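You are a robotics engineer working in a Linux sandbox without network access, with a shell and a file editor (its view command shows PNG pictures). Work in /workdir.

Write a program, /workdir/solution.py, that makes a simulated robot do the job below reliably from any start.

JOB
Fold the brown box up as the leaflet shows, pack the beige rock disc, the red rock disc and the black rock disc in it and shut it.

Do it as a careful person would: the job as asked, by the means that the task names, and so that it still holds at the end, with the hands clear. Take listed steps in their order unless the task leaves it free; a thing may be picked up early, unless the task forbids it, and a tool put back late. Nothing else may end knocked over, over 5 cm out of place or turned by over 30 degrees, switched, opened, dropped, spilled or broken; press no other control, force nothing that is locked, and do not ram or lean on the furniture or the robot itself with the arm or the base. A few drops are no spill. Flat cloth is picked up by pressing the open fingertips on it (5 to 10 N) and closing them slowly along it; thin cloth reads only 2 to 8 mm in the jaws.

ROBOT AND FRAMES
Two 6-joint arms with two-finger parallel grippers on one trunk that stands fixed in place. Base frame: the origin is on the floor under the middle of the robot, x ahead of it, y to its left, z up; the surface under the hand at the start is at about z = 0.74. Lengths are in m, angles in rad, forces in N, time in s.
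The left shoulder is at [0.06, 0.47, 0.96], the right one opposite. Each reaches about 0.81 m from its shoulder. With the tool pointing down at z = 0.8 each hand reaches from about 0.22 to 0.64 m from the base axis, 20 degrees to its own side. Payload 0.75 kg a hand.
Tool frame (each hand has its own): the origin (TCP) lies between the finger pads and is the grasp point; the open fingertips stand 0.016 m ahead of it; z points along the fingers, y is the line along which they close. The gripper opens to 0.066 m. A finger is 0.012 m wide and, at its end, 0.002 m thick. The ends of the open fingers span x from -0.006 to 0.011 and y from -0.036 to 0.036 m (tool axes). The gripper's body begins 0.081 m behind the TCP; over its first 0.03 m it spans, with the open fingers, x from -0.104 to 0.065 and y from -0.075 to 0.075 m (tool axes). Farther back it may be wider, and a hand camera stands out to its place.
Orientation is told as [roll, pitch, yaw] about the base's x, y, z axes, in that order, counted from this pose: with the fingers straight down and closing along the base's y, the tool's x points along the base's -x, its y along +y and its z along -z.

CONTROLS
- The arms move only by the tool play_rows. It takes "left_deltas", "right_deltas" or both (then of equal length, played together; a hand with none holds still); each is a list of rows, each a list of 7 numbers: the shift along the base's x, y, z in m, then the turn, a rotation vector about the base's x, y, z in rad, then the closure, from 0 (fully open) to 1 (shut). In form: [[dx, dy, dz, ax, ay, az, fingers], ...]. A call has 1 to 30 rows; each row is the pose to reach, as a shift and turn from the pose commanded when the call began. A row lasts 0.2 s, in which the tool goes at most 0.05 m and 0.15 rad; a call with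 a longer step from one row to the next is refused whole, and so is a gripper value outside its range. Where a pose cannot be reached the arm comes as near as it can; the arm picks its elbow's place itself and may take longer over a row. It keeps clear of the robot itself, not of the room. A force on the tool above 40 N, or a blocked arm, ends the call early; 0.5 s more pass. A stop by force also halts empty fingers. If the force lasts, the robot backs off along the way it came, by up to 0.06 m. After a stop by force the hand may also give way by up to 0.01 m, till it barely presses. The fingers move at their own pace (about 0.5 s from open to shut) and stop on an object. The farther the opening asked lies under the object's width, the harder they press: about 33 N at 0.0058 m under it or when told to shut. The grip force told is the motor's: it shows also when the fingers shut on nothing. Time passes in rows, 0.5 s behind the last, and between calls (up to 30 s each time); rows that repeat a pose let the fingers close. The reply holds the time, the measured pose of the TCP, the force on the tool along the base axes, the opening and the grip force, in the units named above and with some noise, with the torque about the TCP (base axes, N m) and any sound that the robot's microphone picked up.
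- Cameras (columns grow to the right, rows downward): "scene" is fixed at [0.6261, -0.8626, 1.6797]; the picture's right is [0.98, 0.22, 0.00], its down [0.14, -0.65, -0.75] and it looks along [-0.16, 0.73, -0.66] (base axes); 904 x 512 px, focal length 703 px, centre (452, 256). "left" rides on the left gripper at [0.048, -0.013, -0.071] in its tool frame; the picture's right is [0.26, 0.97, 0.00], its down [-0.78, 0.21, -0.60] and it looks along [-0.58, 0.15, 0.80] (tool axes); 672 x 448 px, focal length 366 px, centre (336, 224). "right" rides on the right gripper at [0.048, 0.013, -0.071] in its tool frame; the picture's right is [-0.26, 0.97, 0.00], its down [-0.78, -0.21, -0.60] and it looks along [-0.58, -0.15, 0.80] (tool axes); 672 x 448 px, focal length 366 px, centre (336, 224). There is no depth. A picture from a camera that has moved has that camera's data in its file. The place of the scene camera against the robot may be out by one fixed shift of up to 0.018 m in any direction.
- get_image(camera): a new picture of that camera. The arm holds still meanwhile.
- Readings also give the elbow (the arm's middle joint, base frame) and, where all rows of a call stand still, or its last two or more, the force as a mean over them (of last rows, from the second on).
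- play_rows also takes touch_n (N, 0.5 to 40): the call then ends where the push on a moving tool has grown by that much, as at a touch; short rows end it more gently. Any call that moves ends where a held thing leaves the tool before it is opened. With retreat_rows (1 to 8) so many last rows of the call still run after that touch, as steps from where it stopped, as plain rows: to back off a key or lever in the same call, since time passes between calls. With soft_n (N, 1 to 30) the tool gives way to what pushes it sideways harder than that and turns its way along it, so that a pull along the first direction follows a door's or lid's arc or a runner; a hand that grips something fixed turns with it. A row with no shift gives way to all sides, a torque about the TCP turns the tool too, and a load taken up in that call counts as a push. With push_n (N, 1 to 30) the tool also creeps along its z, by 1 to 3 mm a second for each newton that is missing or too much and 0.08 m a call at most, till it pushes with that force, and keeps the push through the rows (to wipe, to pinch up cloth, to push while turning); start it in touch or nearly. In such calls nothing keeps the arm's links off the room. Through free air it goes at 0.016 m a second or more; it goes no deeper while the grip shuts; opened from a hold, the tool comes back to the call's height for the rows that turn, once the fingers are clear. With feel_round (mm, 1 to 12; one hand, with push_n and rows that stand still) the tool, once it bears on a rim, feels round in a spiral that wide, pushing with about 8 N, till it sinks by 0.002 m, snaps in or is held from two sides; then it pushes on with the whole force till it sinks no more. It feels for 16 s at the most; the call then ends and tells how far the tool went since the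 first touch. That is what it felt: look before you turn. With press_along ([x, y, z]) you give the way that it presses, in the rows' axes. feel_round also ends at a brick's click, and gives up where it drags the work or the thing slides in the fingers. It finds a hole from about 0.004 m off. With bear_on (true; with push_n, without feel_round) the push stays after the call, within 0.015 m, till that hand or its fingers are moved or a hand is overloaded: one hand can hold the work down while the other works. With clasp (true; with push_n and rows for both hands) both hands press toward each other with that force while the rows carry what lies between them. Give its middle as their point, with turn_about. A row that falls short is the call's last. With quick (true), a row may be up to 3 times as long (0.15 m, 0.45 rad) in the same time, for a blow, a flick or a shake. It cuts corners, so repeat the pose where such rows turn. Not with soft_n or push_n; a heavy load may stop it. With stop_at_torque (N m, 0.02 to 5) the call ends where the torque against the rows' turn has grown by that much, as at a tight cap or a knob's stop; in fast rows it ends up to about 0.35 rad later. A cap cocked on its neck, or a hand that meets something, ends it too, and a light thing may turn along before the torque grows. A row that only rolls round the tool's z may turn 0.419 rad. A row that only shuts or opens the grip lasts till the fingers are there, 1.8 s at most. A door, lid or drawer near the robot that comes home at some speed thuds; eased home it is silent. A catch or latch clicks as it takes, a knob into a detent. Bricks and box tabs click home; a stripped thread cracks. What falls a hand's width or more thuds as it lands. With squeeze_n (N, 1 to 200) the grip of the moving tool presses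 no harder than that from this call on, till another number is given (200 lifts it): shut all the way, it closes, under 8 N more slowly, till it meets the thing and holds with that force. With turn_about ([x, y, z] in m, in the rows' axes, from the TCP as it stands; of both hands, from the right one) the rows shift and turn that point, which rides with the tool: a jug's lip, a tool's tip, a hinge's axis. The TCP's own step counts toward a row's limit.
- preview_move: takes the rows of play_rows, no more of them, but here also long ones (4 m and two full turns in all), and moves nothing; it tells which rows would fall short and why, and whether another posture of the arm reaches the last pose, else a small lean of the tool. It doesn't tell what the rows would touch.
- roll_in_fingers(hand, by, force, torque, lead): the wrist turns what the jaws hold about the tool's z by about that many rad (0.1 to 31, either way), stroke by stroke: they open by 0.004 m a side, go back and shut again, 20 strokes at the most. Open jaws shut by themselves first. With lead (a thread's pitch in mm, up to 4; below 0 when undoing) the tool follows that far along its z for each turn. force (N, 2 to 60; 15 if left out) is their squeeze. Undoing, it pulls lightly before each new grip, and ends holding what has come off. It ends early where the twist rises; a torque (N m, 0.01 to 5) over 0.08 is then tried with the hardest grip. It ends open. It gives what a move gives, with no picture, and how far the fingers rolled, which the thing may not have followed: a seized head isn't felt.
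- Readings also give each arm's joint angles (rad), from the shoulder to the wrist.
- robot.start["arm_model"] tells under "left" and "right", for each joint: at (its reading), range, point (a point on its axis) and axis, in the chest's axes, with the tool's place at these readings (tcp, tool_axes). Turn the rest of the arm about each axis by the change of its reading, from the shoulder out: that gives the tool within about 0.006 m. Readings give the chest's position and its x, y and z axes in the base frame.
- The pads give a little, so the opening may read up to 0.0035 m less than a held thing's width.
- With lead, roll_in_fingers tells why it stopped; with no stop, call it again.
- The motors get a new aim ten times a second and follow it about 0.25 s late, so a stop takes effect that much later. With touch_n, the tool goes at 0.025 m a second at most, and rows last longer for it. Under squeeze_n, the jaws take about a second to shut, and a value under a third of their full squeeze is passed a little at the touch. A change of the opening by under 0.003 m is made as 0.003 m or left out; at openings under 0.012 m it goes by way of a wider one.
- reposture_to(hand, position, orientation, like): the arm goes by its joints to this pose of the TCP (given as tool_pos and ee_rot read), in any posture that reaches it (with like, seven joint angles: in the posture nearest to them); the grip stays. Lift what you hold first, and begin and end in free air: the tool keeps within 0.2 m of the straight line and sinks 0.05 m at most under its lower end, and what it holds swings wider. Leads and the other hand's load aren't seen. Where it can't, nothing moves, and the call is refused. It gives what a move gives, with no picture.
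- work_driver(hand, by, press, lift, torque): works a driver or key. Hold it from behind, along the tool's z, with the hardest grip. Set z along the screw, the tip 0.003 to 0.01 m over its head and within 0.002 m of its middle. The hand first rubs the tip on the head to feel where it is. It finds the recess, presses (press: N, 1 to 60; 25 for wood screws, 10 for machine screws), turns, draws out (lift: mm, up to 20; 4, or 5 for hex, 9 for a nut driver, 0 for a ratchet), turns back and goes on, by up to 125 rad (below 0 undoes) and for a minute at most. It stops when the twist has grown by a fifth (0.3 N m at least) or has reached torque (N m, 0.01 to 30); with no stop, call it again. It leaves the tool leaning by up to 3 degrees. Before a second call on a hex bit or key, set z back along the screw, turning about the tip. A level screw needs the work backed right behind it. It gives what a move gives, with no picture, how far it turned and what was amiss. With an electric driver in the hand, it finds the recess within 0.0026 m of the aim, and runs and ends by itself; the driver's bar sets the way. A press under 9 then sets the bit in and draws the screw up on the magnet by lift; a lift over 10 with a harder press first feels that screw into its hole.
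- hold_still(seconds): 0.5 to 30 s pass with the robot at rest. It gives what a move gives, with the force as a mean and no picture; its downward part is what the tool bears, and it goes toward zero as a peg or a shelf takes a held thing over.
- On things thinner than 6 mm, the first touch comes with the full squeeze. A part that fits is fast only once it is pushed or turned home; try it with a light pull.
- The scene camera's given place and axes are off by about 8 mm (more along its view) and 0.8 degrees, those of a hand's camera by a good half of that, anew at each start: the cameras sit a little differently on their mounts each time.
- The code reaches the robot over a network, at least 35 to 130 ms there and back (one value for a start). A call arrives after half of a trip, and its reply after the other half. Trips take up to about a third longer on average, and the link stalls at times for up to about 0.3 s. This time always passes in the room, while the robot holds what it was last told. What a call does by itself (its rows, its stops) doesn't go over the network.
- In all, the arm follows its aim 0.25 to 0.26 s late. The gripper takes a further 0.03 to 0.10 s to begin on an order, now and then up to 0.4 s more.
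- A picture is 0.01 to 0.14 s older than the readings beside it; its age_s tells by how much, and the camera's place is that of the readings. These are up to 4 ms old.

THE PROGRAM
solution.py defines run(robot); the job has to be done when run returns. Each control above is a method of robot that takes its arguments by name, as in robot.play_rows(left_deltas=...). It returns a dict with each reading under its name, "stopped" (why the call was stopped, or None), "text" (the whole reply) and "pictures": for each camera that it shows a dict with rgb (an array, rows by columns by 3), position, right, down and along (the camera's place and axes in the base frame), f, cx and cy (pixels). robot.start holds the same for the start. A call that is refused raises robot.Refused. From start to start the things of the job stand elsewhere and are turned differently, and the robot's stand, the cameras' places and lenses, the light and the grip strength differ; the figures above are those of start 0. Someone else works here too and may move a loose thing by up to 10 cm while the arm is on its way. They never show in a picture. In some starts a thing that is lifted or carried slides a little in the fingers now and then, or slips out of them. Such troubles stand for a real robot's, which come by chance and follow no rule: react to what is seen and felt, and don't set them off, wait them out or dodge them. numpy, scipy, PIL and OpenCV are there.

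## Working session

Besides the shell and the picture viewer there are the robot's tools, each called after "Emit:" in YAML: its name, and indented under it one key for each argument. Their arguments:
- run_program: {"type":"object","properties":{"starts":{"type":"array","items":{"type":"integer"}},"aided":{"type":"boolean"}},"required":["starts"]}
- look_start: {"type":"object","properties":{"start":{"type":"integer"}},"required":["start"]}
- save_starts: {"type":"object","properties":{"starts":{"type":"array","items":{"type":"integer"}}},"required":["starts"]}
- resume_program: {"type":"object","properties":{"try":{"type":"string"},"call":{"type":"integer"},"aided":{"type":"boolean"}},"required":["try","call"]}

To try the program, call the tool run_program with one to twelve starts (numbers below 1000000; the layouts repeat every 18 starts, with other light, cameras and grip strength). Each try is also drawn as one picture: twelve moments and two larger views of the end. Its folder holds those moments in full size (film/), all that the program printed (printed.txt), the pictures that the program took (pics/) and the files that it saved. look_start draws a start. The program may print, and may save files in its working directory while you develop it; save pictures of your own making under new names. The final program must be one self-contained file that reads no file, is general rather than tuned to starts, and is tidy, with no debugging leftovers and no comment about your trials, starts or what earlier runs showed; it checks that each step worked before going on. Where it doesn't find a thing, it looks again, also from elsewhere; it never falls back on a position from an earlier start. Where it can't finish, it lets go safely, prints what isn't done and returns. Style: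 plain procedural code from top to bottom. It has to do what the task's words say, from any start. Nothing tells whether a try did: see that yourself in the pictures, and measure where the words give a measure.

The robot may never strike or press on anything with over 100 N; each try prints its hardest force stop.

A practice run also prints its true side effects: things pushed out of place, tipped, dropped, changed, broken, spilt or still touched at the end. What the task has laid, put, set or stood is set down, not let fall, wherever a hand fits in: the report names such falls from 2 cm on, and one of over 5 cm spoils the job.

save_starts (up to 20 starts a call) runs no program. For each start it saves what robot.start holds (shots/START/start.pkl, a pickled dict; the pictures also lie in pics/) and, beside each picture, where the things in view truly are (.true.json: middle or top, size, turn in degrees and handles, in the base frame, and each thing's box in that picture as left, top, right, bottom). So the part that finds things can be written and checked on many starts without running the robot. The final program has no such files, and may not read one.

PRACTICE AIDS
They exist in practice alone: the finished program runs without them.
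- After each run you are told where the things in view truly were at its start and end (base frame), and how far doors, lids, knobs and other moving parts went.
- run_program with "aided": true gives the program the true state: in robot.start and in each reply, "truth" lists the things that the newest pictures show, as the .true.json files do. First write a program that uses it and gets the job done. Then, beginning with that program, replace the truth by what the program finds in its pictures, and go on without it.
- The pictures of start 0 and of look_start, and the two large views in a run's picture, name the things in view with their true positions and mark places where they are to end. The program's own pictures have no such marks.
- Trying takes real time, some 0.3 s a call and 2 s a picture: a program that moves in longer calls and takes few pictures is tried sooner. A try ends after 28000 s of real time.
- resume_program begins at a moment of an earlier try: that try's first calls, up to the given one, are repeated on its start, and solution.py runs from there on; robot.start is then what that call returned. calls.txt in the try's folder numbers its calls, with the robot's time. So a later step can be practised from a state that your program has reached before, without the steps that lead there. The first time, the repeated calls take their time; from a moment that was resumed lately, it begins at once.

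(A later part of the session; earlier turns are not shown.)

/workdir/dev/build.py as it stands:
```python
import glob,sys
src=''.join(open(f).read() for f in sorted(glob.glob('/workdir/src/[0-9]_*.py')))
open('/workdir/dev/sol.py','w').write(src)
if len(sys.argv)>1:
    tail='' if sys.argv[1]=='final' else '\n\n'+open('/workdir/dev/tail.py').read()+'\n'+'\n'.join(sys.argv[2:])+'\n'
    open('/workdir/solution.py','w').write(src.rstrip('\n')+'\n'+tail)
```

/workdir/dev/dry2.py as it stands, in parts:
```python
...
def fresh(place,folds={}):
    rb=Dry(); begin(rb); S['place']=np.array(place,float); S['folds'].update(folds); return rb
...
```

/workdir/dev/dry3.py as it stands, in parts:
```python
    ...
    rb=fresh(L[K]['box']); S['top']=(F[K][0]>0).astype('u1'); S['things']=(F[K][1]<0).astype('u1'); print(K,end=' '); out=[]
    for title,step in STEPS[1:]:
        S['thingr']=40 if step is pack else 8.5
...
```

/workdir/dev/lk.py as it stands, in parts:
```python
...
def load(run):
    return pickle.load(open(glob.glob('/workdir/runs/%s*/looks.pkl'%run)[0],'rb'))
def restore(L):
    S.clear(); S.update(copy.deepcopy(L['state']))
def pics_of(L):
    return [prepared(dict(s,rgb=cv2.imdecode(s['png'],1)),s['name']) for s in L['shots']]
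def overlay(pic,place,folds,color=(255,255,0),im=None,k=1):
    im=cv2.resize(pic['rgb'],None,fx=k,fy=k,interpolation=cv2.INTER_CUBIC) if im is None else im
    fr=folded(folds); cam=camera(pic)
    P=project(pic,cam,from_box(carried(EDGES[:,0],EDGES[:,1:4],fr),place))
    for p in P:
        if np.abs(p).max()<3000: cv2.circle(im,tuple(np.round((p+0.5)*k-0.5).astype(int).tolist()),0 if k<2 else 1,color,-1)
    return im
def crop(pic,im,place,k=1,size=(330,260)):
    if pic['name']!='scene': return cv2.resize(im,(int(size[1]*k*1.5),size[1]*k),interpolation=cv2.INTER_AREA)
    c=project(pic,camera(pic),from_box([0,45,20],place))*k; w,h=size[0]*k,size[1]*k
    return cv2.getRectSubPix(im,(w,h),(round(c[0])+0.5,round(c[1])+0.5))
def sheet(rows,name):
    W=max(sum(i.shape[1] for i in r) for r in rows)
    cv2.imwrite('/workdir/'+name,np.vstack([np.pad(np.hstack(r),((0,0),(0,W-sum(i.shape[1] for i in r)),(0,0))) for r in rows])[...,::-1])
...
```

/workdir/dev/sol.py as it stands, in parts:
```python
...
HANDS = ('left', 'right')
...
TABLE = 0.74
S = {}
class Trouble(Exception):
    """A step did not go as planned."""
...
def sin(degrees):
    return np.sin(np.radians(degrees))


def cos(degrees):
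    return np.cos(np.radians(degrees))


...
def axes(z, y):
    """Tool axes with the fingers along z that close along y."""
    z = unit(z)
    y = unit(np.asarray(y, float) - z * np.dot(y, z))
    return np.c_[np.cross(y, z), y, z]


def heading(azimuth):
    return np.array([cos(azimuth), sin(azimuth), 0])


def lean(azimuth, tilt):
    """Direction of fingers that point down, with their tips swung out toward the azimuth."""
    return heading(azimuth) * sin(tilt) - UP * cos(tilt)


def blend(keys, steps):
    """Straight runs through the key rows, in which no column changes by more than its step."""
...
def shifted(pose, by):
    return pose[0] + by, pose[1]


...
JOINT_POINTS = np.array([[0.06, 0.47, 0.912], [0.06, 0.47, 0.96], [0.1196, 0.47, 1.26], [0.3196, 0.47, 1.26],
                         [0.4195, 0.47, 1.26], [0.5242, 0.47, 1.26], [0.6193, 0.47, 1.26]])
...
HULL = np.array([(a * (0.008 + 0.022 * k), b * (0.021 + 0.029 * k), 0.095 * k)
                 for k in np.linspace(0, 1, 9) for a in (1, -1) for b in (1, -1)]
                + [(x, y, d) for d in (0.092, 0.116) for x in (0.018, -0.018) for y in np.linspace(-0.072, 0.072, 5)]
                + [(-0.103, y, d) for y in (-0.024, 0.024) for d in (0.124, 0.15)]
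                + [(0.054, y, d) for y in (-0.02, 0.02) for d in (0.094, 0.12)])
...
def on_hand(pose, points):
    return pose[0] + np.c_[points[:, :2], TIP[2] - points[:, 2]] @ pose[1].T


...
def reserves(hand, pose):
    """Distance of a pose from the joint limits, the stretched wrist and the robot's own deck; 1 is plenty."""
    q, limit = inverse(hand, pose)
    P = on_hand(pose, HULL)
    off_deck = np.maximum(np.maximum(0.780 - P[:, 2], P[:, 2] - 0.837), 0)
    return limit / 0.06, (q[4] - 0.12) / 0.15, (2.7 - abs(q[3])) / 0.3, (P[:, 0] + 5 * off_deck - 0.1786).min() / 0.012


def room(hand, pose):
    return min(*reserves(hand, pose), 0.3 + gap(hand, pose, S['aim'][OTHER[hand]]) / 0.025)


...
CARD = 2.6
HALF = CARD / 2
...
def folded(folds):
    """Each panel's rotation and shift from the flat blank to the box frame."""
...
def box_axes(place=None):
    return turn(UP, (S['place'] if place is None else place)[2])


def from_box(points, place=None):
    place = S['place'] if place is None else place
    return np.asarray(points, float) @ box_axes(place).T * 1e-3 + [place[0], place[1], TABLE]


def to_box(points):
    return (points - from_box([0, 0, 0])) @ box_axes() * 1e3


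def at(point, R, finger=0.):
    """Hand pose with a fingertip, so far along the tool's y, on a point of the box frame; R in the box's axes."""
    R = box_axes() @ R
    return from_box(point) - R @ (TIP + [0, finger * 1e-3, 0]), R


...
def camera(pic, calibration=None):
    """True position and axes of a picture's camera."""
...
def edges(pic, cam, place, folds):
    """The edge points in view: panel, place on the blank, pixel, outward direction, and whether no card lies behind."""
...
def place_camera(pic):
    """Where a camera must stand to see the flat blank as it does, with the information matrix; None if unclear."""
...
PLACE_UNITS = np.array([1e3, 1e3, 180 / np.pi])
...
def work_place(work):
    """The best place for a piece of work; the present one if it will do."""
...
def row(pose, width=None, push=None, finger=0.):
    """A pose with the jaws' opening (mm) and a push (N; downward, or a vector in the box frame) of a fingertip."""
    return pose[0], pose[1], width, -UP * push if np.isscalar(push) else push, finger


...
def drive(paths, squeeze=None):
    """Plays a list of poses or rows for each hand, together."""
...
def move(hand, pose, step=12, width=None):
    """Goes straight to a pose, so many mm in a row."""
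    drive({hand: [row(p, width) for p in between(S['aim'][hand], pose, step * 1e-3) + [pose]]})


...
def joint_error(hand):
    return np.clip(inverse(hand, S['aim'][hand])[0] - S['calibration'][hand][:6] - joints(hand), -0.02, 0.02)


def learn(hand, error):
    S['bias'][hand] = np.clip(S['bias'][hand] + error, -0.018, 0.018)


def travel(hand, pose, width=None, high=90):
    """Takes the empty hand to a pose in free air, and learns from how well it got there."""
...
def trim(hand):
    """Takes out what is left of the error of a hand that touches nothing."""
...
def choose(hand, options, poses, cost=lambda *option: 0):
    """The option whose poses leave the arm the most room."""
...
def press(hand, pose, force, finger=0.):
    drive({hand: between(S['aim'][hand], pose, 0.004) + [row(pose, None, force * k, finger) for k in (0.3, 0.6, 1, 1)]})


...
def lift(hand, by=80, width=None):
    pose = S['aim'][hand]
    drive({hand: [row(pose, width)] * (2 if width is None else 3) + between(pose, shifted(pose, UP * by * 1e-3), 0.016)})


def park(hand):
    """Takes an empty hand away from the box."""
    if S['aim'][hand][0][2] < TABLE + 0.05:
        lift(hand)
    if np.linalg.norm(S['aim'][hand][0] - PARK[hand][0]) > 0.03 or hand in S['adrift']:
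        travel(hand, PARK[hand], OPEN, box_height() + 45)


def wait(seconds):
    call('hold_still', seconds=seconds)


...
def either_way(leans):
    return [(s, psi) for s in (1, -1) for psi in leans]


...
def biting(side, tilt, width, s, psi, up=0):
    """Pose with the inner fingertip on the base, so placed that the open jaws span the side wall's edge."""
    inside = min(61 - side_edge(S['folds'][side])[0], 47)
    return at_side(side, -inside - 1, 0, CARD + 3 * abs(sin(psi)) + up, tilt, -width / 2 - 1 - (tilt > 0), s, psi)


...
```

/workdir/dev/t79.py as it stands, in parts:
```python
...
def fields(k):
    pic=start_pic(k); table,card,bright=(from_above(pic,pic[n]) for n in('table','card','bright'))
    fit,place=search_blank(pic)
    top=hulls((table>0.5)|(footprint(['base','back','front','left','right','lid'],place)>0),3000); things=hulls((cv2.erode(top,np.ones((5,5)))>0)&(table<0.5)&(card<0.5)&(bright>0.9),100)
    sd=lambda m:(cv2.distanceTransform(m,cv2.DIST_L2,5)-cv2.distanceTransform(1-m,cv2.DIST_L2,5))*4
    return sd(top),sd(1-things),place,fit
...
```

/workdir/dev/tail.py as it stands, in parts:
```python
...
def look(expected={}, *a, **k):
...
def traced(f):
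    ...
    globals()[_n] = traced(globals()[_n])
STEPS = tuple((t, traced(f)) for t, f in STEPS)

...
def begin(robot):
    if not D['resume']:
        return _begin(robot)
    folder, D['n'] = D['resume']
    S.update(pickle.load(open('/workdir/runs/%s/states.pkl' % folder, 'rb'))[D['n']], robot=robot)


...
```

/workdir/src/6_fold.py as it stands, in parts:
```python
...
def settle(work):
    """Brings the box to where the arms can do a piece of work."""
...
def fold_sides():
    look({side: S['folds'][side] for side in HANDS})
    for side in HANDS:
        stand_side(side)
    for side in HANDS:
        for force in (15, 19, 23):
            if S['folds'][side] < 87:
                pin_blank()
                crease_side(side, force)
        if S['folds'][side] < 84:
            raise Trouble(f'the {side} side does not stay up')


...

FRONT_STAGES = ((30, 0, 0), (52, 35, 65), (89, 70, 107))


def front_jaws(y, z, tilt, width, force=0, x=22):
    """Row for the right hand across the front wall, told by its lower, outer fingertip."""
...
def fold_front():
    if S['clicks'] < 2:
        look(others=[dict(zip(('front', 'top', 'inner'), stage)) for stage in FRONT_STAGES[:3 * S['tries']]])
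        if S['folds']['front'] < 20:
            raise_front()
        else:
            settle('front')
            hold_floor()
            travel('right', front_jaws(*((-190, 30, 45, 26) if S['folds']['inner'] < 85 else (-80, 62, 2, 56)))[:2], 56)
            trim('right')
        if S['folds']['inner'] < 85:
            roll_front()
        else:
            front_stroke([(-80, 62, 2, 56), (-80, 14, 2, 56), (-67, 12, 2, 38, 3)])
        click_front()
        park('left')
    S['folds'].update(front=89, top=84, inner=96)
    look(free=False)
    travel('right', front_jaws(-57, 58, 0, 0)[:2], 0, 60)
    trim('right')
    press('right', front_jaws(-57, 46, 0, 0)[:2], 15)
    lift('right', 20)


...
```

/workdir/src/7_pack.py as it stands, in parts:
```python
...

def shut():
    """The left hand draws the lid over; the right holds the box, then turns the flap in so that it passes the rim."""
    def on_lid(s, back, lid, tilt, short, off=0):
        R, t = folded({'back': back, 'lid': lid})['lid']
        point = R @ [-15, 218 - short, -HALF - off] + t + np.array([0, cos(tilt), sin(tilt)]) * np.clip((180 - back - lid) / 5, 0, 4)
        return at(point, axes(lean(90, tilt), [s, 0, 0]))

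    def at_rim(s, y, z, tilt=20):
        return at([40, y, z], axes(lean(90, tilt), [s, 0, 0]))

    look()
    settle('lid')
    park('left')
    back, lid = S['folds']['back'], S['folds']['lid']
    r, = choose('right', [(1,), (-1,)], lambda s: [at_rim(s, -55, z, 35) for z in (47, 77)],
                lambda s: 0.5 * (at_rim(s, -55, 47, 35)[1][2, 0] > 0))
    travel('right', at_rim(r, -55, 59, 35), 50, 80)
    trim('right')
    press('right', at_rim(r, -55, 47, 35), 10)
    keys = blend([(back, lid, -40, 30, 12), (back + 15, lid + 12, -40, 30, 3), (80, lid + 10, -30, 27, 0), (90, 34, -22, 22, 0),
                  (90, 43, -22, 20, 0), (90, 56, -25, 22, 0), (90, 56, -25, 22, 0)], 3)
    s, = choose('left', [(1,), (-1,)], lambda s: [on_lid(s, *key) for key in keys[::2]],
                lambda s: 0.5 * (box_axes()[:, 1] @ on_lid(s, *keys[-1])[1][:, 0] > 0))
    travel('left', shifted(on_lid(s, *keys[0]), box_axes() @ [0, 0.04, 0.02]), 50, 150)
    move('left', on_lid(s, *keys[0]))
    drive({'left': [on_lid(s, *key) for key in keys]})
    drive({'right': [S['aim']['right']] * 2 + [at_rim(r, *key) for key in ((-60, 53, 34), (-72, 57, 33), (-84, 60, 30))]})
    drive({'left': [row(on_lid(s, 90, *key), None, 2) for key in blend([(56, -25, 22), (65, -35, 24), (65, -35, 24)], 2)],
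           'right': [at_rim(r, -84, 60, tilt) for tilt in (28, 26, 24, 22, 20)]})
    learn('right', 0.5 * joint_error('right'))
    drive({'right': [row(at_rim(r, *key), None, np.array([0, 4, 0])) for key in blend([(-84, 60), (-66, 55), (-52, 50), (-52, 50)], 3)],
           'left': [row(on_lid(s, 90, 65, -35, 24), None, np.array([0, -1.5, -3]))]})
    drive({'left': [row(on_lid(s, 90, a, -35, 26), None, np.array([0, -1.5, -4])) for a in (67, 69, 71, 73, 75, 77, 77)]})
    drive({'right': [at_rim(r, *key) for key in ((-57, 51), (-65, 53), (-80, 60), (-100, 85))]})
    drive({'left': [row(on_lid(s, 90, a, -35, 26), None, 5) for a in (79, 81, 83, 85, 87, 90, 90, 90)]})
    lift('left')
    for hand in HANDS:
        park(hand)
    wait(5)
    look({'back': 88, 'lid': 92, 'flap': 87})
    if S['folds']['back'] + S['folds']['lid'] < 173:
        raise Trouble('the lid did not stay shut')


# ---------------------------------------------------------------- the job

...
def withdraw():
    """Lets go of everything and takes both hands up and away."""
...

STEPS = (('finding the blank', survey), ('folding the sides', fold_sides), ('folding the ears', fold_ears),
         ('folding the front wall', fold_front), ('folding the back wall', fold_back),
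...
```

```bash
cd /workdir && python3 - <<'EOF'
s=open('src/6_fold.py').read()
s=s.replace('''FRONT_STAGES = ((30, 0, 0), (52, 35, 65), (89, 70, 107))


''','')
s=s.replace('''        look(others=[dict(zip(('front', 'top', 'inner'), stage)) for stage in FRONT_STAGES[:3 * S['tries']]])
''','')
open('src/6_fold.py','w').write(s)

s=open('src/7_pack.py').read()
old=s[s.index("def shut():"):s.index("# ---------------------------------------------------------------- the job")]
new='''def on_lid(s, back, lid, tilt, short, off=0):
    """Pose with the fingertips on the outside of the lid, so many mm short of its front edge."""
    R, t = folded({'back': back, 'lid': lid})['lid']
    point = R @ [-15, 218 - short, -HALF - off] + t + np.array([0, cos(tilt), sin(tilt)]) * np.clip((180 - back - lid) / 5, 0, 4)
    return at(point, axes(lean(90, tilt), [s, 0, 0]))


def reach_lid(keys):
    """Brings the left hand behind the lid and takes that along the keys; returns which way round the hand is."""
    s, = choose('left', [(1,), (-1,)], lambda s: [on_lid(s, *key) for key in keys[::2]],
                lambda s: 0.5 * (box_axes()[:, 1] @ on_lid(s, *keys[-1])[1][:, 0] > 0))
    travel('left', shifted(on_lid(s, *keys[0]), box_axes() @ [0, 0.04, 0.02]), 50, 150)
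    move('left', on_lid(s, *keys[0]))
    drive({'left': [on_lid(s, *key) for key in keys]})
    return s


def tuck_flap(back, lid):
    """The left hand draws the lid over; the right holds the box, then turns the flap in so that it passes the rim."""
    def at_rim(s, y, z, tilt=20):
        return at([40, y, z], axes(lean(90, tilt), [s, 0, 0]))

    r, = choose('right', [(1,), (-1,)], lambda s: [at_rim(s, -55, z, 35) for z in (47, 77)],
                lambda s: 0.5 * (at_rim(s, -55, 47, 35)[1][2, 0] > 0))
    travel('right', at_rim(r, -55, 59, 35), 50, 80)
    trim('right')
    press('right', at_rim(r, -55, 47, 35), 10)
    bent = min(lid + 12, 56)
    s = reach_lid(blend([(back, lid, -40, 30, 12), (min(back + 15, 80), bent, -40, 30, 3), (80, bent - 2, -30, 27, 0),
                         (90, bent, -22, 22, 0), (90, max(bent, 43), -22, 20, 0), (90, 56, -25, 22, 0), (90, 56, -25, 22, 0)], 3))
    drive({'right': [S['aim']['right']] * 2 + [at_rim(r, *key) for key in ((-60, 53, 34), (-72, 57, 33), (-84, 60, 30))]})
    drive({'left': [row(on_lid(s, 90, *key), None, 2) for key in blend([(56, -25, 22), (65, -35, 24), (65, -35, 24)], 2)],
           'right': [at_rim(r, -84, 60, tilt) for tilt in (28, 26, 24, 22, 20)]})
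    learn('right', 0.5 * joint_error('right'))
    drive({'right': [row(at_rim(r, *key), None, np.array([0, 4, 0])) for key in blend([(-84, 60), (-66, 55), (-52, 50), (-52, 50)], 3)],
           'left': [row(on_lid(s, 90, 65, -35, 24), None, np.array([0, -1.5, -3]))]})
    drive({'left': [row(on_lid(s, 90, a, -35, 26), None, np.array([0, -1.5, -4])) for a in (67, 69, 71, 73, 75, 77, 77)]})
    drive({'right': [at_rim(r, *key) for key in ((-57, 51), (-65, 53), (-80, 60), (-100, 85))]})
    return s


def shut():
    settle('lid')
    park('left')
    back, lid = S['folds']['back'], S['folds']['lid']
    s = tuck_flap(back, lid) if back + lid < 150 else reach_lid(blend([(back, lid, -35, 26, 12), (90, 77, -35, 26, 0)], 3))
    drive({'left': [row(on_lid(s, 90, a, -35, 26), None, 5) for a in (79, 81, 83, 85, 87, 90, 90, 90)]})
    lift('left')
    for hand in HANDS:
        park(hand)
    wait(5)
    S['folds'].update(LID_STAGES[-1])
    look(others=LID_STAGES)
    park('left')
    if S['folds']['back'] + S['folds']['lid'] < 171:
        raise Trouble('the lid did not stay shut')


'''
s=s.replace(old,new)
old=s[s.index("STEPS = (("):]
new='''# The steps, each with the states in which it may have left the box if it was broken off.
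FRONT_STAGES = [{'front': a, 'top': b, 'inner': c} for a, b, c in ((30, 0, 0), (52, 35, 65), (89, 70, 107))]
BACK_STAGES = [{'back': a, 'lid': b} for a, b in ((20, 0), (45, 0), (43, 25))]
LID_STAGES = [{'back': a, 'lid': b, 'flap': c} for a, b, c in ((45, 30, 62), (55, 50, 62), (85, 68, 62), (88, 91, 87))]
STEPS = (('finding the blank', survey, []), ('folding the sides', fold_sides, []), ('folding the ears', fold_ears, []),
         ('folding the front wall', fold_front, FRONT_STAGES), ('folding the back wall', fold_back, BACK_STAGES),
         ('folding the wings and the flap', fold_lid, []), ('packing the discs', pack, []), ('shutting the box', shut, LID_STAGES))


def run(robot):
    begin(robot)
    for index, (title, step, stages) in enumerate(STEPS):
        for S['tries'] in range(4):
            try:
                if index:
                    look(free=S['tries'] > 0, others=stages if S['tries'] else [])
                step()
                break
            except (Trouble, robot.Refused) as trouble:
                print(f'Trouble while {title}: {trouble}')
                withdraw()
        else:
            print('Not done: ' + ', '.join(step[0] for step in STEPS[index:]))
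            return
    print('The box is folded, packed and shut.')
'''
s=s.replace(old,new)
open('src/7_pack.py','w').write(s)
s=open('src/6_fold.py').read()
s=s.replace("    look({side: S['folds'][side] for side in HANDS})\n    for side in HANDS:\n        stand_side","    for side in HANDS:\n        stand_side")
open('src/6_fold.py','w').write(s)
s=open('dev/tail.py').read()
s=s.replace("STEPS = tuple((t, traced(f)) for t, f in STEPS)","STEPS = tuple((t, traced(f), x) for t, f, x in STEPS)")
open('dev/tail.py','w').write(s)
for f in ('dev/dry3.py',):
    s=open(f).read(); s=s.replace("for title,step in STEPS","for title,step,_ in STEPS"); open(f,'w').write(s)
EOF
python3 dev/build.py dev; cd dev; python3 dry3.py over 0 9
```

```text
0 [380. 175. -30.] [380. 175. -30.] [325.  60. -26.] [325.  60. -26.] sim 690 calls 251
9 drag [294.  91. -36.] [350.  90. -36.] [380. 160. -24.] [380. 160. -24.] [325.  60. -26.] [325.  60. -26.] sim 704 calls 257
```

Emit:
run_program:
  starts: [19,22,24]
  aided: true

```text
start 19: the program ran to its end; ended at 245 s after 146 calls; force stops 0; side effects: none; picture: runs/089_start19/film.png
truly, at the start (base frame, m): brown box middle [0.372, 0.075, 0.741], turned -69.0 degrees; rock disc middle [0.603, -0.215, 0.753], turned 17.0 degrees; brown box inside top [0.374, 0.075, 0.743], turned -69.0 degrees; rock disc middle [0.561, -0.148, 0.753], turned 32.0 degrees; rock disc middle [0.518, -0.08, 0.753], turned 47.0 degrees; brown box front wall middle [0.295, 0.044, 0.741], turned to -0.0 degrees (shut 90.0, open 0.0); brown box wall top middle [0.272, 0.035, 0.741], turned to -0.0 degrees (shut 90.0, open 0.0); brown box left side middle [0.329, 0.185, 0.741], turned to 0.0 degrees (shut 90.0, open 0.0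); brown box back wall middle [0.45, 0.105, 0.741], turned to -0.0 degrees (shut 90.0, open 0.0); brown box inner wall middle [0.249, 0.026, 0.741], turned to -0.0 degrees (shut 90.0, open 0.0); brown box left front ear middle [0.25, 0.153, 0.741], turned to -0.0 degrees (shut 90.0, open 0.0); brown box right side middle [0.416, -0.035, 0.741], turned to 0.0 degrees (shut 90.0, open 0.0); brown box left back ear middle [0.406, 0.214, 0.741], turned to 0.0 degrees (shut 90.0, open 0.0); brown box right front ear middle [0.336, -0.066, 0.741], turned to -0.0 degrees (shut 90.0, open 0.0); brown box right back ear middle [0.492, -0.005, 0.741], turned to 0.0 degrees (shut 90.0, open 0.0); brown box lid middle [0.522, 0.134, 0.741], turned to -0.0 degrees (shut 90.0, open 0.0)
truly, at the end (base frame, m): brown box middle [0.372, 0.075, 0.741], turned -69.0 degrees; rock disc middle [0.603, -0.215, 0.753], turned 17.0 degrees; brown box inside top [0.374, 0.075, 0.743], turned -69.0 degrees; rock disc middle [0.561, -0.148, 0.753], turned 32.0 degrees; rock disc middle [0.518, -0.08, 0.753], turned 47.0 degrees; brown box left back ear middle [0.406, 0.214, 0.741], turned to 0.0 degrees (shut 90.0, open 0.0); brown box left side middle [0.329, 0.185, 0.741], turned to 0.0 degrees (shut 90.0, open 0.0); brown box left lid wing middle [0.485, 0.235, 0.741], turned to 0.0 degrees (shut 90.0, open 0.0); brown box left front ear middle [0.25, 0.153, 0.741], turned to -0.0 degrees (shut 90.0, open 0.0); brown box back wall middle [0.45, 0.105, 0.741], turned to -0.0 degrees (shut 90.0, open 0.0); brown box right front ear middle [0.336, -0.066, 0.741], turned to -0.0 degrees (shut 90.0, open 0.0); brown box lid middle [0.522, 0.134, 0.741], turned to -0.0 degrees (shut 90.0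, open 0.0)
truly, parts that move: brown box front wall turns from 90 (shut) to 0 (open) degrees: -0 at the start, -0 to -0 on the way, -0 at the end; brown box wall top turns from 90 (shut) to 0 (open) degrees: -0 at the start, -0 to -0 on the way, -0 at the end; brown box left side turns from 90 (shut) to 0 (open) degrees: 0 at the start, 0 to 0 on the way, 0 at the end; brown box back wall turns from 90 (shut) to 0 (open) degrees: -0 at the start, -0 to -0 on the way, -0 at the end; brown box inner wall turns from 90 (shut) to 0 (open) degrees: -0 at the start, -0 to -0 on the way, -0 at the end; brown box left front ear turns from 90 (shut) to 0 (open) degrees: -0 at the start, -0 to -0 on the way, -0 at the end; brown box right side turns from 90 (shut) to 0 (open) degrees: 0 at the start, 0 to 0 on the way, 0 at the end; brown box left back ear turns from 90 (shut) to 0 (open) degrees: 0 at the start, 0 to 0 on the way, 0 at the end
6 t=10 survey()
Trouble while finding the blank: too few clear views of the blank
38 t=69 withdraw()
41 t=74 survey()
Trouble while finding the blank: too few clear views of the blank
73 t=123 withdraw()
76 t=127 survey()
Trouble while finding the blank: too few clear views of the blank
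108 t=183 withdraw()
111 t=188 survey()
Trouble while finding the blank: too few clear views of the blank
143 t=241 withdraw()
Not done: finding the blank, folding the sides, folding the ears, folding the front wall, folding the back wall, folding the wings and the flap, packing the discs, shutting the box
END calls 146 t 245.3

start 22: the program ran to its end; ended at 233 s after 138 calls; force stops 3, the hardest at 40 N; side effects: none; picture: runs/089_start22/film.png
truly, at the start (base frame, m): brown box middle [0.318, 0.087, 0.741], turned -33.0 degrees; rock disc middle [0.495, -0.156, 0.753], turned -60.0 degrees; brown box inside top [0.319, 0.089, 0.743], turned -33.0 degrees; rock disc middle [0.552, -0.099, 0.753], turned -45.0 degrees; rock disc middle [0.608, -0.042, 0.753], turned -30.0 degrees; brown box right front ear middle [0.369, -0.049, 0.741], turned to -0.0 degrees (shut 90.0, open 0.0); brown box inner wall middle [0.245, -0.023, 0.741], turned to 0.0 degrees (shut 90.0, open 0.0); brown box wall top middle [0.258, -0.003, 0.741], turned to -0.0 degrees (shut 90.0, open 0.0); brown box back wall middle [0.364, 0.157, 0.741], turned to -0.0 degrees (shut 90.0, open 0.0); brown box front wall middle [0.272, 0.018, 0.741], turned to -0.0 degrees (shut 90.0, open 0.0); brown box left side middle [0.219, 0.153, 0.741], turned to 0.0 degrees (shut 90.0, open 0.0); brown box left back ear middle [0.265, 0.221, 0.741], turned to 0.0 degrees (shut 90.0, open 0.0); brown box right side middle [0.417, 0.022, 0.741], turned to 0.0 degrees (shut 90.0, open 0.0); brown box lid middle [0.407, 0.222, 0.741], turned to -0.0 degrees (shut 90.0, open 0.0); brown box right back ear middle [0.462, 0.091, 0.741], turned to 0.0 degrees (shut 90.0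, open 0.0); brown box left front ear middle [0.172, 0.081, 0.741], turned to -0.0 degrees (shut 90.0, open 0.0)
truly, at the end (base frame, m): brown box middle [0.404, 0.058, 0.742], turned -28.0 degrees; rock disc middle [0.495, -0.156, 0.753], turned -60.0 degrees; brown box inside top [0.405, 0.059, 0.743], turned -28.0 degrees; rock disc middle [0.552, -0.099, 0.753], turned -45.0 degrees; rock disc middle [0.608, -0.042, 0.753], turned -30.0 degrees; brown box left lid wing middle [0.387, 0.253, 0.742], turned to 0.0 degrees (shut 90.0, open 0.0); brown box left back ear middle [0.346, 0.183, 0.757], turned to 0.0 degrees (shut 90.0, open 0.0); brown box lid flap middle [0.516, 0.264, 0.742], turned to -0.0 degrees (shut 90.0, open 0.0); brown box lid middle [0.481, 0.2, 0.742], turned to -0.0 degrees (shut 90.0, open 0.0); disc box leaflet middle [0.65, 0.429, 0.873], turned -40.0 degrees; brown box left side middle [0.306, 0.111, 0.758], turned to 48.2 degrees (shut 90.0, open 0.0); brown box back wall middle [0.443, 0.131, 0.742], turned to 0.0 degrees (shut 90.0, open 0.0); brown box inner wall middle [0.341, -0.059, 0.742], turned to 0.0 degrees (shut 90.0, open 0.0)
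truly, parts that move: brown box right front ear turns from 90 (shut) to 0 (open) degrees: -0 at the start, -0 to 0.1 on the way, 0 at the end; brown box inner wall turns from 90 (shut) to 0 (open) degrees: 0 at the start, 0 to 0 on the way, 0 at the end; brown box wall top turns from 90 (shut) to 0 (open) degrees: -0 at the start, -0 to -0 on the way, 0 at the end; brown box back wall turns from 90 (shut) to 0 (open) degrees: -0 at the start, -0 to -0 on the way, 0 at the end; brown box front wall turns from 90 (shut) to 0 (open) degrees: -0 at the start, -0 to 0.1 on the way, 0 at the end; brown box left side turns from 90 (shut) to 0 (open) degrees: 0 at the start, 0 to 94.6 on the way, 48.2 at the end; brown box left back ear turns from 90 (shut) to 0 (open) degrees: 0 at the start, 0 to 0 on the way, 0 at the end; brown box right side turns from 90 (shut) to 0 (open) degrees: 0 at the start, 0 to 0 on the way, 0 at the end
6 t=9 survey()
calibrated {'left': array([-0.3,  0.3, -0.3,  0.5,  0.1, -1. ]), 'right': array([ 0.1, -0. , -0.2,  0.7, -1.1,  2.2])} [320.2  87.7 -33.5] [2.4 0.3 0.1]
    40 look moved [0. 0. 0.] err [2.4 0.3 0.1]  cpu 0.4
40 t=63 fold_sides()
41 t=63 drag([0.355, 0.09, -33.447],)
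    50 look moved [-4.7 -3.6  0.7] err [ 2.3  0.4 -0.1]  cpu 0.4
51 t=80 bite_side('left',)
    61 look moved [ 4.6 -4.3  0. ] err [1.9 0.4 0.1]  cpu 0.7
62 t=100 bite_side('left',)
      >> 69 play_rows stopped in row 17 (left hand): the force on the tool passed its limit at 40 N (the readings are from after the stop); the commanded pose is now the measured one []
Trouble while folding the sides: stopped in row 17 (left hand): the force on the tool passed its limit at 40 N (the readings are from after the stop); the commanded pose is now the measured one
69 t=114 withdraw()
    81 look moved [ 1.1 -1.1  0. ] err [2.2 0.6 0.3] left 20 cpu 1.1
81 t=128 fold_sides()
82 t=128 bite_side('left',)
      >> 88 play_rows stopped in row 14 (left hand): the force on the tool passed its limit at 40 N (the readings are from after the stop); the commanded pose is now the measured one []
Trouble while folding the sides: stopped in row 14 (left hand): the force on the tool passed its limit at 40 N (the readings are from after the stop); the commanded pose is now the measured one
88 t=144 withdraw()
    100 look moved [ 3.5 -1.4  0. ] err [1.6 0.8 0.2] left 28(-6) cpu 0.4
100 t=158 fold_sides()
101 t=158 bite_side('left',)
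    112 look moved [17.9 -8.   1.9] err [2.2 0.3 0. ] left 39 cpu 0.7
113 t=182 bite_side('left',)
      >> 117 play_rows stopped in row 17 (left hand): the force on the tool passed its limit at 40 N (the readings are from after the stop); the commanded pose is now the measured one []
Trouble while folding the sides: stopped in row 17 (left hand): the force on the tool passed its limit at 40 N (the readings are from after the stop); the commanded pose is now the measured one
117 t=194 withdraw()
    129 look moved [ 29.7 -13.8   2.4] err [ 2.   0.3 -0.3] left 48(-9) cpu 0.4
129 t=210 fold_sides()
130 t=210 bite_side('left',)
Trouble while folding the sides: a pose is out of the left arm's reach
133 t=222 withdraw()
Not done: folding the sides, folding the ears, folding the front wall, folding the back wall, folding the wings and the flap, packing the discs, shutting the box
END calls 138 t 233.0

start 24: the program ran to its end; ended at 224 s after 136 calls; force stops 4, the hardest at 40 N; side effects: disc tray was pushed out of place; picture: runs/089_start24/film.png
truly, at the start (base frame, m): brown box middle [0.382, 0.22, 0.741], turned -46.0 degrees; rock disc middle [0.558, 0.023, 0.753], turned -174.0 degrees; brown box inside top [0.383, 0.222, 0.743], turned -46.0 degrees; rock disc middle [0.587, -0.052, 0.753], turned -159.0 degrees; rock disc middle [0.616, -0.126, 0.753], turned -144.0 degrees; brown box back wall middle [0.442, 0.278, 0.741], turned to -0.0 degrees (shut 90.0, open 0.0); brown box front wall middle [0.322, 0.163, 0.741], turned to -0.0 degrees (shut 90.0, open 0.0); brown box right side middle [0.464, 0.135, 0.741], turned to 0.0 degrees (shut 90.0, open 0.0); brown box right back ear middle [0.523, 0.193, 0.741], turned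 to 0.0 degrees (shut 90.0, open 0.0); brown box wall top middle [0.304, 0.146, 0.741], turned to -0.0 degrees (shut 90.0, open 0.0); brown box left side middle [0.3, 0.306, 0.741], turned to 0.0 degrees (shut 90.0, open 0.0); brown box right front ear middle [0.402, 0.076, 0.741], turned to -0.0 degrees (shut 90.0, open 0.0); brown box lid middle [0.498, 0.332, 0.741], turned to -0.0 degrees (shut 90.0, open 0.0); brown box left back ear middle [0.36, 0.363, 0.741], turned to 0.0 degrees (shut 90.0, open 0.0); brown box inner wall middle [0.286, 0.129, 0.741], turned to 0.0 degrees (shut 90.0, open 0.0); brown box left front ear middle [0.239, 0.246, 0.741], turned to -0.0 degrees (shut 90.0, open 0.0)
truly, at the end (base frame, m): brown box middle [0.467, 0.142, 0.742], turned -48.0 degrees; rock disc middle [0.587, -0.02, 0.753], turned -167.0 degrees; brown box inside top [0.468, 0.143, 0.743], turned -48.0 degrees; rock disc middle [0.625, -0.09, 0.753], turned -152.0 degrees; rock disc middle [0.662, -0.161, 0.753], turned -137.0 degrees; brown box left back ear middle [0.455, 0.277, 0.759], turned to -0.1 degrees (shut 90.0, open 0.0); brown box left side middle [0.394, 0.222, 0.76], turned to 56.8 degrees (shut 90.0, open 0.0); brown box left front ear middle [0.331, 0.164, 0.759], turned to -0.2 degrees (shut 90.0, open 0.0); brown box left lid wing middle [0.515, 0.332, 0.742], turned to 0.1 degrees (shut 90.0, open 0.0); brown box back wall middle [0.528, 0.198, 0.742], turned to -0.2 degrees (shut 90.0, open 0.0); brown box lid middle [0.586, 0.251, 0.742], turned to 0.2 degrees (shut 90.0, open 0.0); brown box front wall middle [0.406, 0.086, 0.742], turned to -0.0 degrees (shut 90.0, open 0.0); brown box wall top middle [0.387, 0.069, 0.741], turned to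 0.1 degrees (shut 90.0, open 0.0)
truly, parts that move: brown box back wall turns from 90 (shut) to 0 (open) degrees: -0 at the start, -0.2 to -0 on the way, -0.2 at the end; brown box front wall turns from 90 (shut) to 0 (open) degrees: -0 at the start, -0 to 0.2 on the way, -0 at the end; brown box right side turns from 90 (shut) to 0 (open) degrees: 0 at the start, 0 to 0.2 on the way, 0.2 at the end; brown box right back ear turns from 90 (shut) to 0 (open) degrees: 0 at the start, 0 to 0 on the way, 0 at the end; brown box wall top turns from 90 (shut) to 0 (open) degrees: -0 at the start, -0 to 0.1 on the way, 0.1 at the end; brown box left side turns from 90 (shut) to 0 (open) degrees: 0 at the start, 0 to 105.4 on the way, 56.8 at the end; brown box right front ear turns from 90 (shut) to 0 (open) degrees: -0 at the start, -0 to -0 on the way, -0 at the end; brown box lid turns from 90 (shut) to 0 (open) degrees: -0 at the start, -0 to 0.2 on the way, 0.2 at the end
221.  -46.7] [ 9.   0.6 -0.5]
    40 look moved [0.1 0.1 0. ] err [ 9.2  0.8 -0.4]  cpu 0.4
40 t=72 fold_sides()
41 t=72 bite_side('left',)
      >> 46 play_rows stopped in row 17 (left hand): the force on the tool passed its limit at 40 N (the readings are from after the stop); the commanded pose is now the measured one []
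Trouble while folding the sides: stopped in row 17 (left hand): the force on the tool passed its limit at 40 N (the readings are from after the stop); the commanded pose is now the measured one
46 t=89 withdraw()
    58 look moved [ 3.6 -1.4  0.3] err [11.8 -0.4 -0.1] left 19(-9) cpu 0.4
58 t=101 fold_sides()
59 t=101 bite_side('left',)
    70 look moved [ 6.7 -6.7  0.7] err [10.   0.4 -0.4] left 36 cpu 0.7
71 t=122 bite_side('left',)
    82 look moved [ 2.7 -2.3  0.2] err [ 9.1  0.3 -0.2] left 54 cpu 0.6
83 t=141 bite_side('left',)
      >> 87 play_rows stopped in row 15 (left hand): the force on the tool passed its limit at 40 N (the readings are from after the stop); the commanded pose is now the measured one []
Trouble while folding the sides: stopped in row 15 (left hand): the force on the tool passed its limit at 40 N (the readings are from after the stop); the commanded pose is now the measured one
87 t=153 withdraw()
    99 look moved [ 21.7 -17.9   2.6] err [ 8.3  0.3 -0.5]  cpu 0.4
99 t=166 fold_sides()
100 t=166 bite_side('left',)
      >> 107 play_rows stopped in row 15 (left hand): the force on the tool passed its limit at 40 N (the readings are from after the stop); the commanded pose is now the measured one []
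Trouble while folding the sides: stopped in row 15 (left hand): the force on the tool passed its limit at 40 N (the readings are from after the stop); the commanded pose is now the measured one
107 t=182 withdraw()
    119 look moved [ 22.7 -20.7  -2. ] err [ 7.   0.3 -0.8] left 56 cpu 0.4
119 t=196 fold_sides()
120 t=196 bite_side('left',)
      >> 126 play_rows stopped in row 17 (left hand): the force on the tool passed its limit at 40 N (the readings are from after the stop); the commanded pose is now the measured one []
Trouble while folding the sides: stopped in row 17 (left hand): the force on the tool passed its limit at 40 N (the readings are from after the stop); the commanded pose is now the measured one
126 t=211 withdraw()
Not done: folding the sides, folding the ears, folding the front wall, folding the back wall, folding the wings and the flap, packing the discs, shutting the box
END calls 136 t 223.8
```

```bash
cd /workdir/dev && cat > t84.py <<'EOF'
from lk import *
Ls=load(sys.argv[1]); L=[l for l in Ls if l['by']=='calibrate'][0]; restore(L); pics=pics_of(L); print(S['place']*PLACE_UNITS,len(pics), S['green'])
tiles=[]
for p in pics[1:]:
    f=place_camera(p); print(p['name'],f is not None, len(edges(p,camera(p),S['place'],{})[0]))
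    tiles.append(cv2.resize(overlay(p,S['place'],{}),(448,298)))
sheet([tiles[i:i+4] for i in range(0,len(tiles),4)],'v.png')
EOF
python3 t84.py 089_start19
```

```text
[340. 164. -69.] 64 {'scene': [np.float32(-0.10667621), np.float32(0.1759935), np.float32(160.38647)], 'left': [np.float32(-0.102864996), np.float32(0.19656092), np.float32(113.31343)], 'right': [np.float32(-0.107999116), np.float32(0.19149482), np.float32(105.97272)]}
left False 190
left True 283
left False 254
left False 320
left True 209
left False 210
left True 247
right False 228
right True 303
right True 311
right True 238
right False 248
right False 207
right False 223
scene True 324
scene True 324
left True 204
left True 231
left False 235
left False 178
left False 255
left False 164
left False 300
right True 242
right False 207
right False 194
right False 219
right True 248
right False 229
right True 245
scene True 324
scene True 324
left False 234
left False 241
left False 205
left True 276
left True 261
left False 267
left True 251
right False 222
right True 278
right False 251
right True 288
right True 281
right False 212
right False 197
scene True 324
scene True 324
left True 282
left False 263
left True 221
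left False 308
left False 234
left True 254
left True 250
right False 262
right True 301
right False 225
right True 255
right False 189
right False 255
right False 255
scene True 324
```

View /workdir/v.png

```text
read_image /workdir/v.png failed: ret.returncode=1, ret.stderr=b'convert: the picture is 1792x4768 pixels; each side may be at most 4096\n'
```

```bash
cd /workdir/dev && sed -i 's/pics=pics_of(L);/pics=pics_of(L)[:16];/' t84.py && python3 t84.py 089_start19 | head -1
```

```text
[340. 164. -69.] 16 {'scene': [np.float32(-0.10667621), np.float32(0.1759935), np.float32(160.38647)], 'left': [np.float32(-0.102864996), np.float32(0.19656092), np.float32(113.31343)], 'right': [np.float32(-0.107999116), np.float32(0.19149482), np.float32(105.97272)]}
```

View /workdir/v.png

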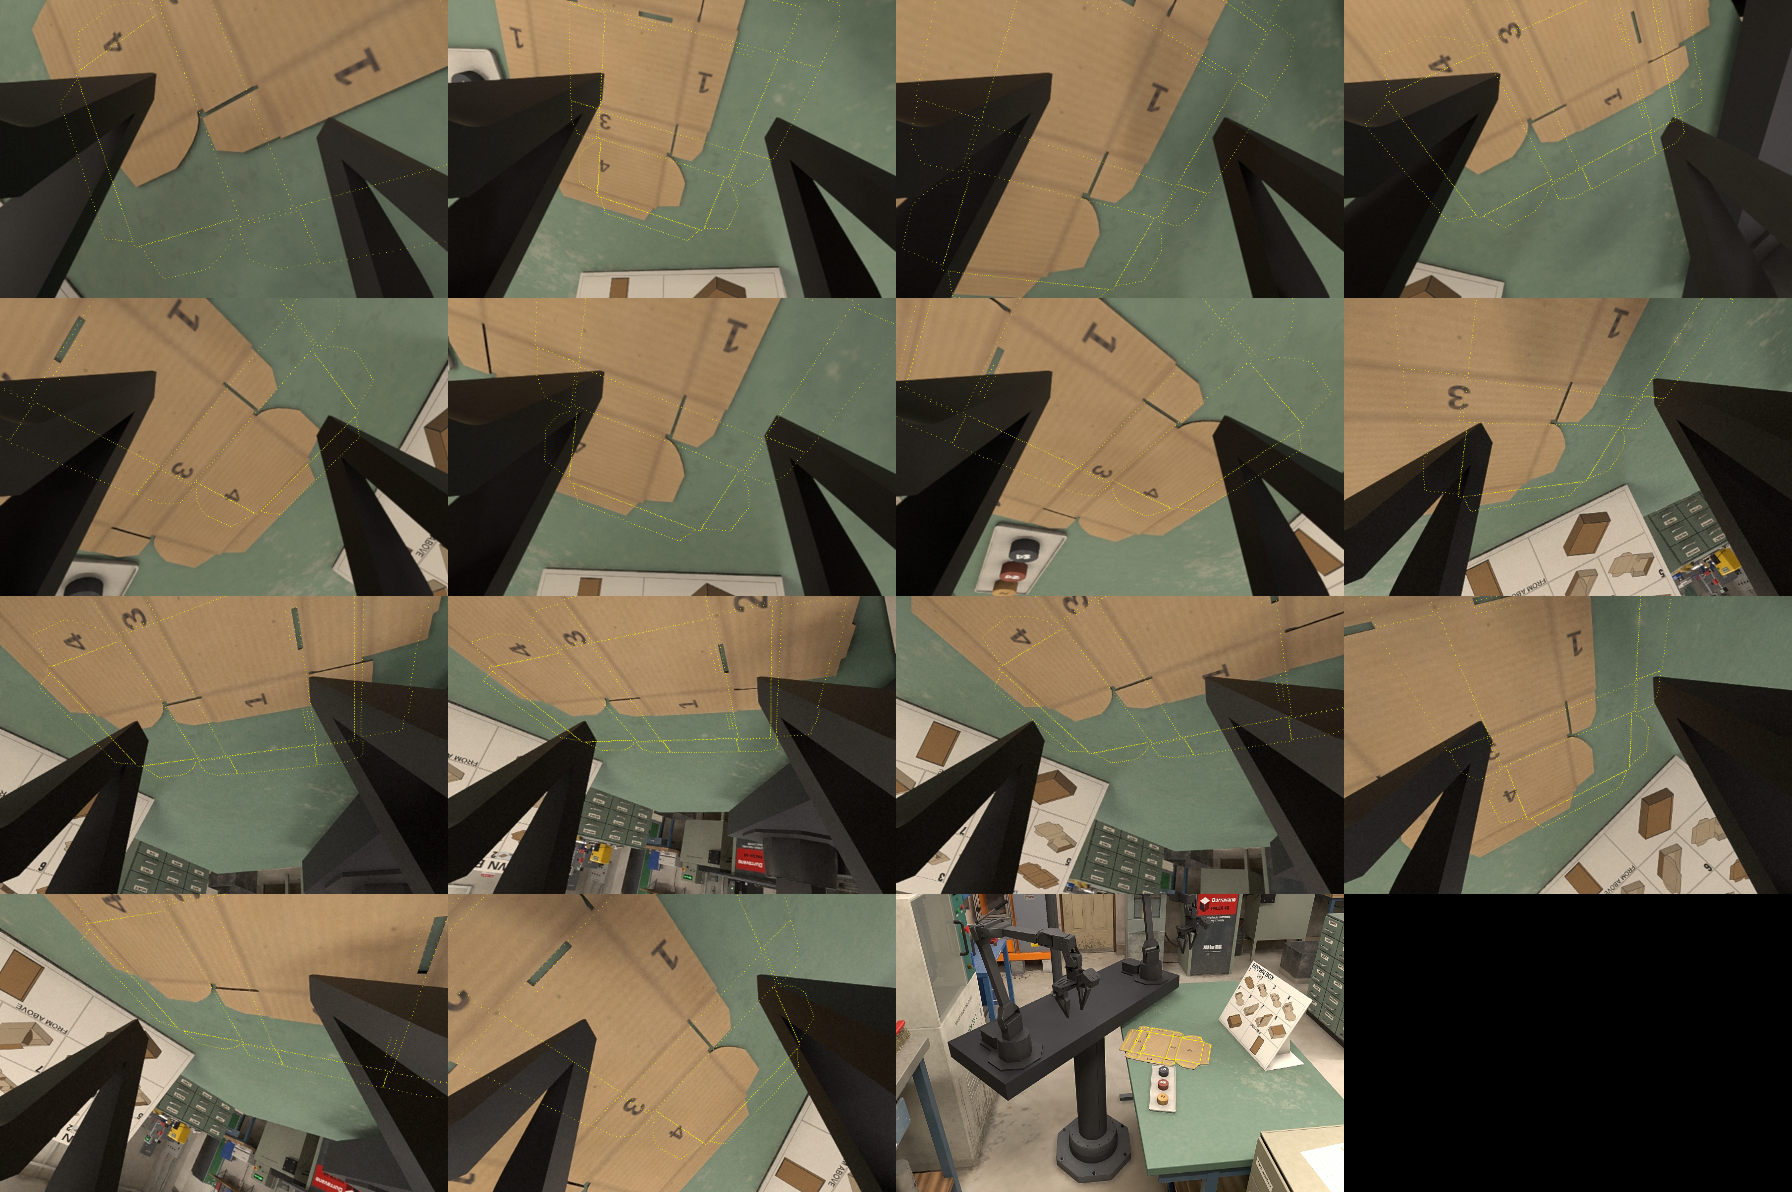

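```bash
cd /workdir/dev && cat > t85.py <<'EOF'
from lk import *
Ls=load(sys.argv[1]); L=[l for l in Ls if l['by']=='calibrate'][0]; restore(L); p=pics_of(L)[0]
print(p['told'][0],p['told'][1][:,2]*100,p['f'])
im=overlay(p,S['place'],{},k=3); im=overlay(p,np.array([372,75,-69])/PLACE_UNITS,{},(255,0,255),im,k=3)
sheet([[crop(p,im,S['place'],3)]],'v.png')
EOF
python3 t85.py 089_start19
```

```text
[ 1.1 -1.1  1.6] [-55.   68.  -48.5] 703.4
```

View /workdir/v.png

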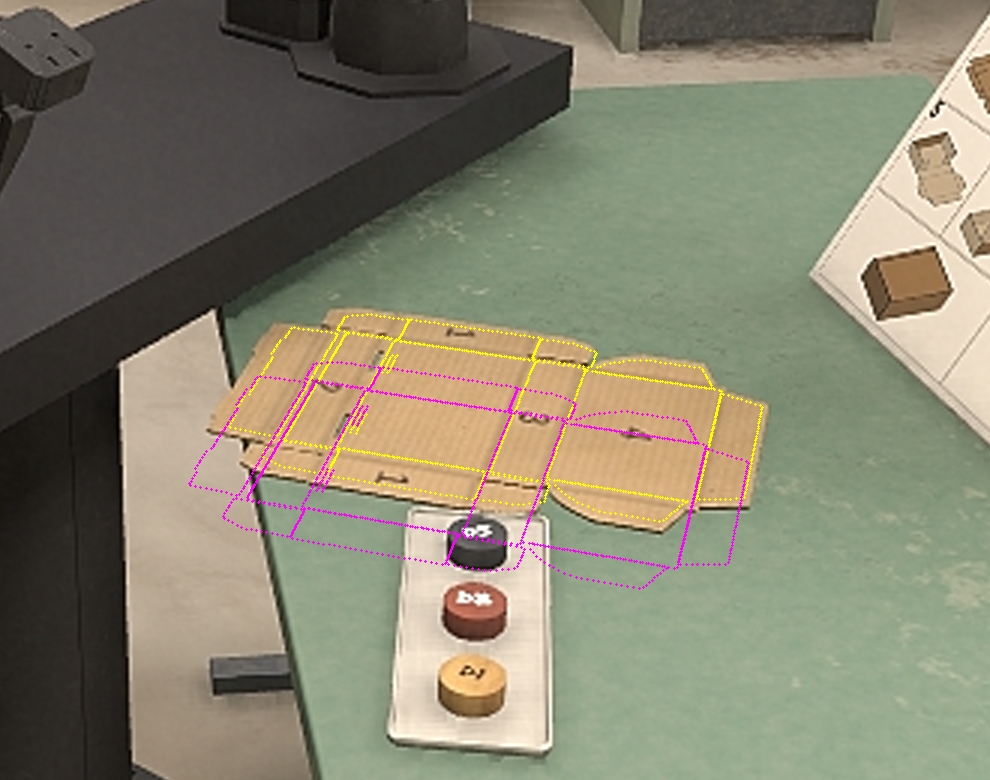

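```bash
cd /workdir && head -3 runs/089_start24/printed.txt; cd dev; cat > t86.py <<'EOF'
from dry2 import *
F=pickle.load(open('/workdir/dev/fields.pkl','rb')); L=pickle.load(open('/workdir/dev/lay.pkl','rb'))
np.set_printoptions(precision=1,suppress=True,linewidth=200)
for K in range(18):
    rb=fresh(L[K]['box']); S['top']=(F[K][0]>0).astype('u1'); S['things']=(F[K][1]<0).astype('u1')
    sol.map_table=lambda p:None; sol.picture=lambda n:None
    S['place']=work_place('first side'); point=(100,-75)
    d=-to_box(JOINT_POINTS[1]*[1,-1,1])+[*point,0]; az=np.degrees(np.arctan2(d[1],d[0]))
    def pose(tilt,s,up=0): return at([*point, CARD + up], axes(lean(az, tilt), s * heading(az + 90)))
    way=choose('right',[(t,s) for t in range(15,51,5) for s in(1,-1)],lambda *w:[pose(*w),pose(*w,50)],lambda t,s:0.02*t)
    S['aim']['right']=pose(*way)
    b=max((min(room('left', biting('left', t, 60, *w)) for t in (-3,12,24,37)),w) for w in either_way(range(-10,11,5)))
    print(K,S['place']*PLACE_UNITS,round(az),way,np.array(reserves('right',pose(*way))),'bite',round(b[0],1),b[1], 'pin at',from_box([*point,0])*1e3, 'low',(on_hand(pose(*way),HULL[36:])[:,2].min()-TABLE)*1e3//1)
EOF
python3 t86.py
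```

```text
6 t=8 survey()
calibrated {'left': array([ 0.7,  0.1, -0. , -1.6, -2.8,  1. ]), 'right': array([-2.1, -0.3, -0.1,  4.9, -0.4, -0.6])} [390.8 221.  -46.7] [ 9.   0.6 -0.5]
    40 look moved [0.1 0.1 0. ] err [ 9.2  0.8 -0.4]  cpu 0.4
0 [317. 175. -45.] 107 (15, 1) [5.2 4.6 9.  6.2] bite 0.7 (1, 10) pin at [334.7  51.3 740. ] low 80.0
1 [372.  75. -69.] 126 (15, 1) [9.  2.9 9.  6.5] bite 0.9 (1, 10) pin at [337.8 -45.2 740. ] low 80.0
2 [322. 180. -48.] 111 (15, 1) [5.  4.6 9.  6.1] bite 0.9 (1, 10) pin at [333.2  55.5 740. ] low 80.0
3 [357.  63. -37.] 88 (15, 1) [ 8.1  3.3  9.  11.1] bite 1.4 (1, 10) pin at [391.7 -57.1 740. ] low 80.0
4 [355.  85. -33.] 85 (15, 1) [ 7.1  3.8  9.  11.6] bite 1.4 (1, 10) pin at [398.  -32.4 740. ] low 80.0
5 [335. 100. -54.] 112 (15, 1) [8.4 3.2 9.  6.1] bite 0.9 (1, 10) pin at [333.1 -25.  740. ] low 80.0
6 [382. 220. -46.] 105 (20, 1) [ 1.1  5.6  9.  11.1] bite 1.4 (1, 10) pin at [397.5  96.  740. ] low 73.0
7 [370.  91. -44.] 97 (15, 1) [ 7.3  3.7  9.  10.9] bite 1.2 (1, 10) pin at [389.8 -32.4 740. ] low 80.0
8 [325. 159. -45.] 106 (15, 1) [5.7 4.3 9.  6.9] bite 1.0 (1, 10) pin at [342.7  35.3 740. ] low 80.0
9 [350.  90. -36.] 89 (15, 1) [ 7.3  3.7  9.  10.6] bite 1.3 (1, 10) pin at [386.8 -29.5 740. ] low 80.0
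10 [320. 101. -53.] 113 (15, 1) [8.7 3.1 9.  5. ] bite 0.9 (1, 10) pin at [320.3 -24.  740. ] low 80.0
11 [364.  66. -52.] 105 (15, 1) [8.8 3.  9.  8.9] bite 1.0 (1, 10) pin at [366.5 -59.  740. ] low 80.0
12 [314.  94. -55.] 115 (15, 1) [9.1 2.9 9.  4.2] bite 0.9 (1, 10) pin at [309.9 -30.9 740. ] low 80.0
13 [374.  80. -28.] 78 (15, 1) [ 6.2  4.1  9.  14.1] bite 1.6 (1, 10) pin at [427.1 -33.2 740. ] low 80.0
14 [313.  75. -62.] 123 (15, 1) [10.   2.5  9.   2.8] bite 0.9 (1, 10) pin at [293.7 -48.5 740. ] low 80.0
15 [329. 180. -47.] 109 (15, 1) [4.7 4.8 9.  6.8] bite 1.0 (1, 10) pin at [342.3  55.7 740. ] low 80.0
16 [324. 105. -54.] 114 (15, 1) [8.5 3.2 9.  5.2] bite 0.9 (1, 10) pin at [322.1 -20.  740. ] low 80.0
17 [323.  96. -53.] 112 (15, 1) [8.8 3.  9.  5.3] bite 0.9 (1, 10) pin at [323.3 -29.  740. ] low 80.0
```

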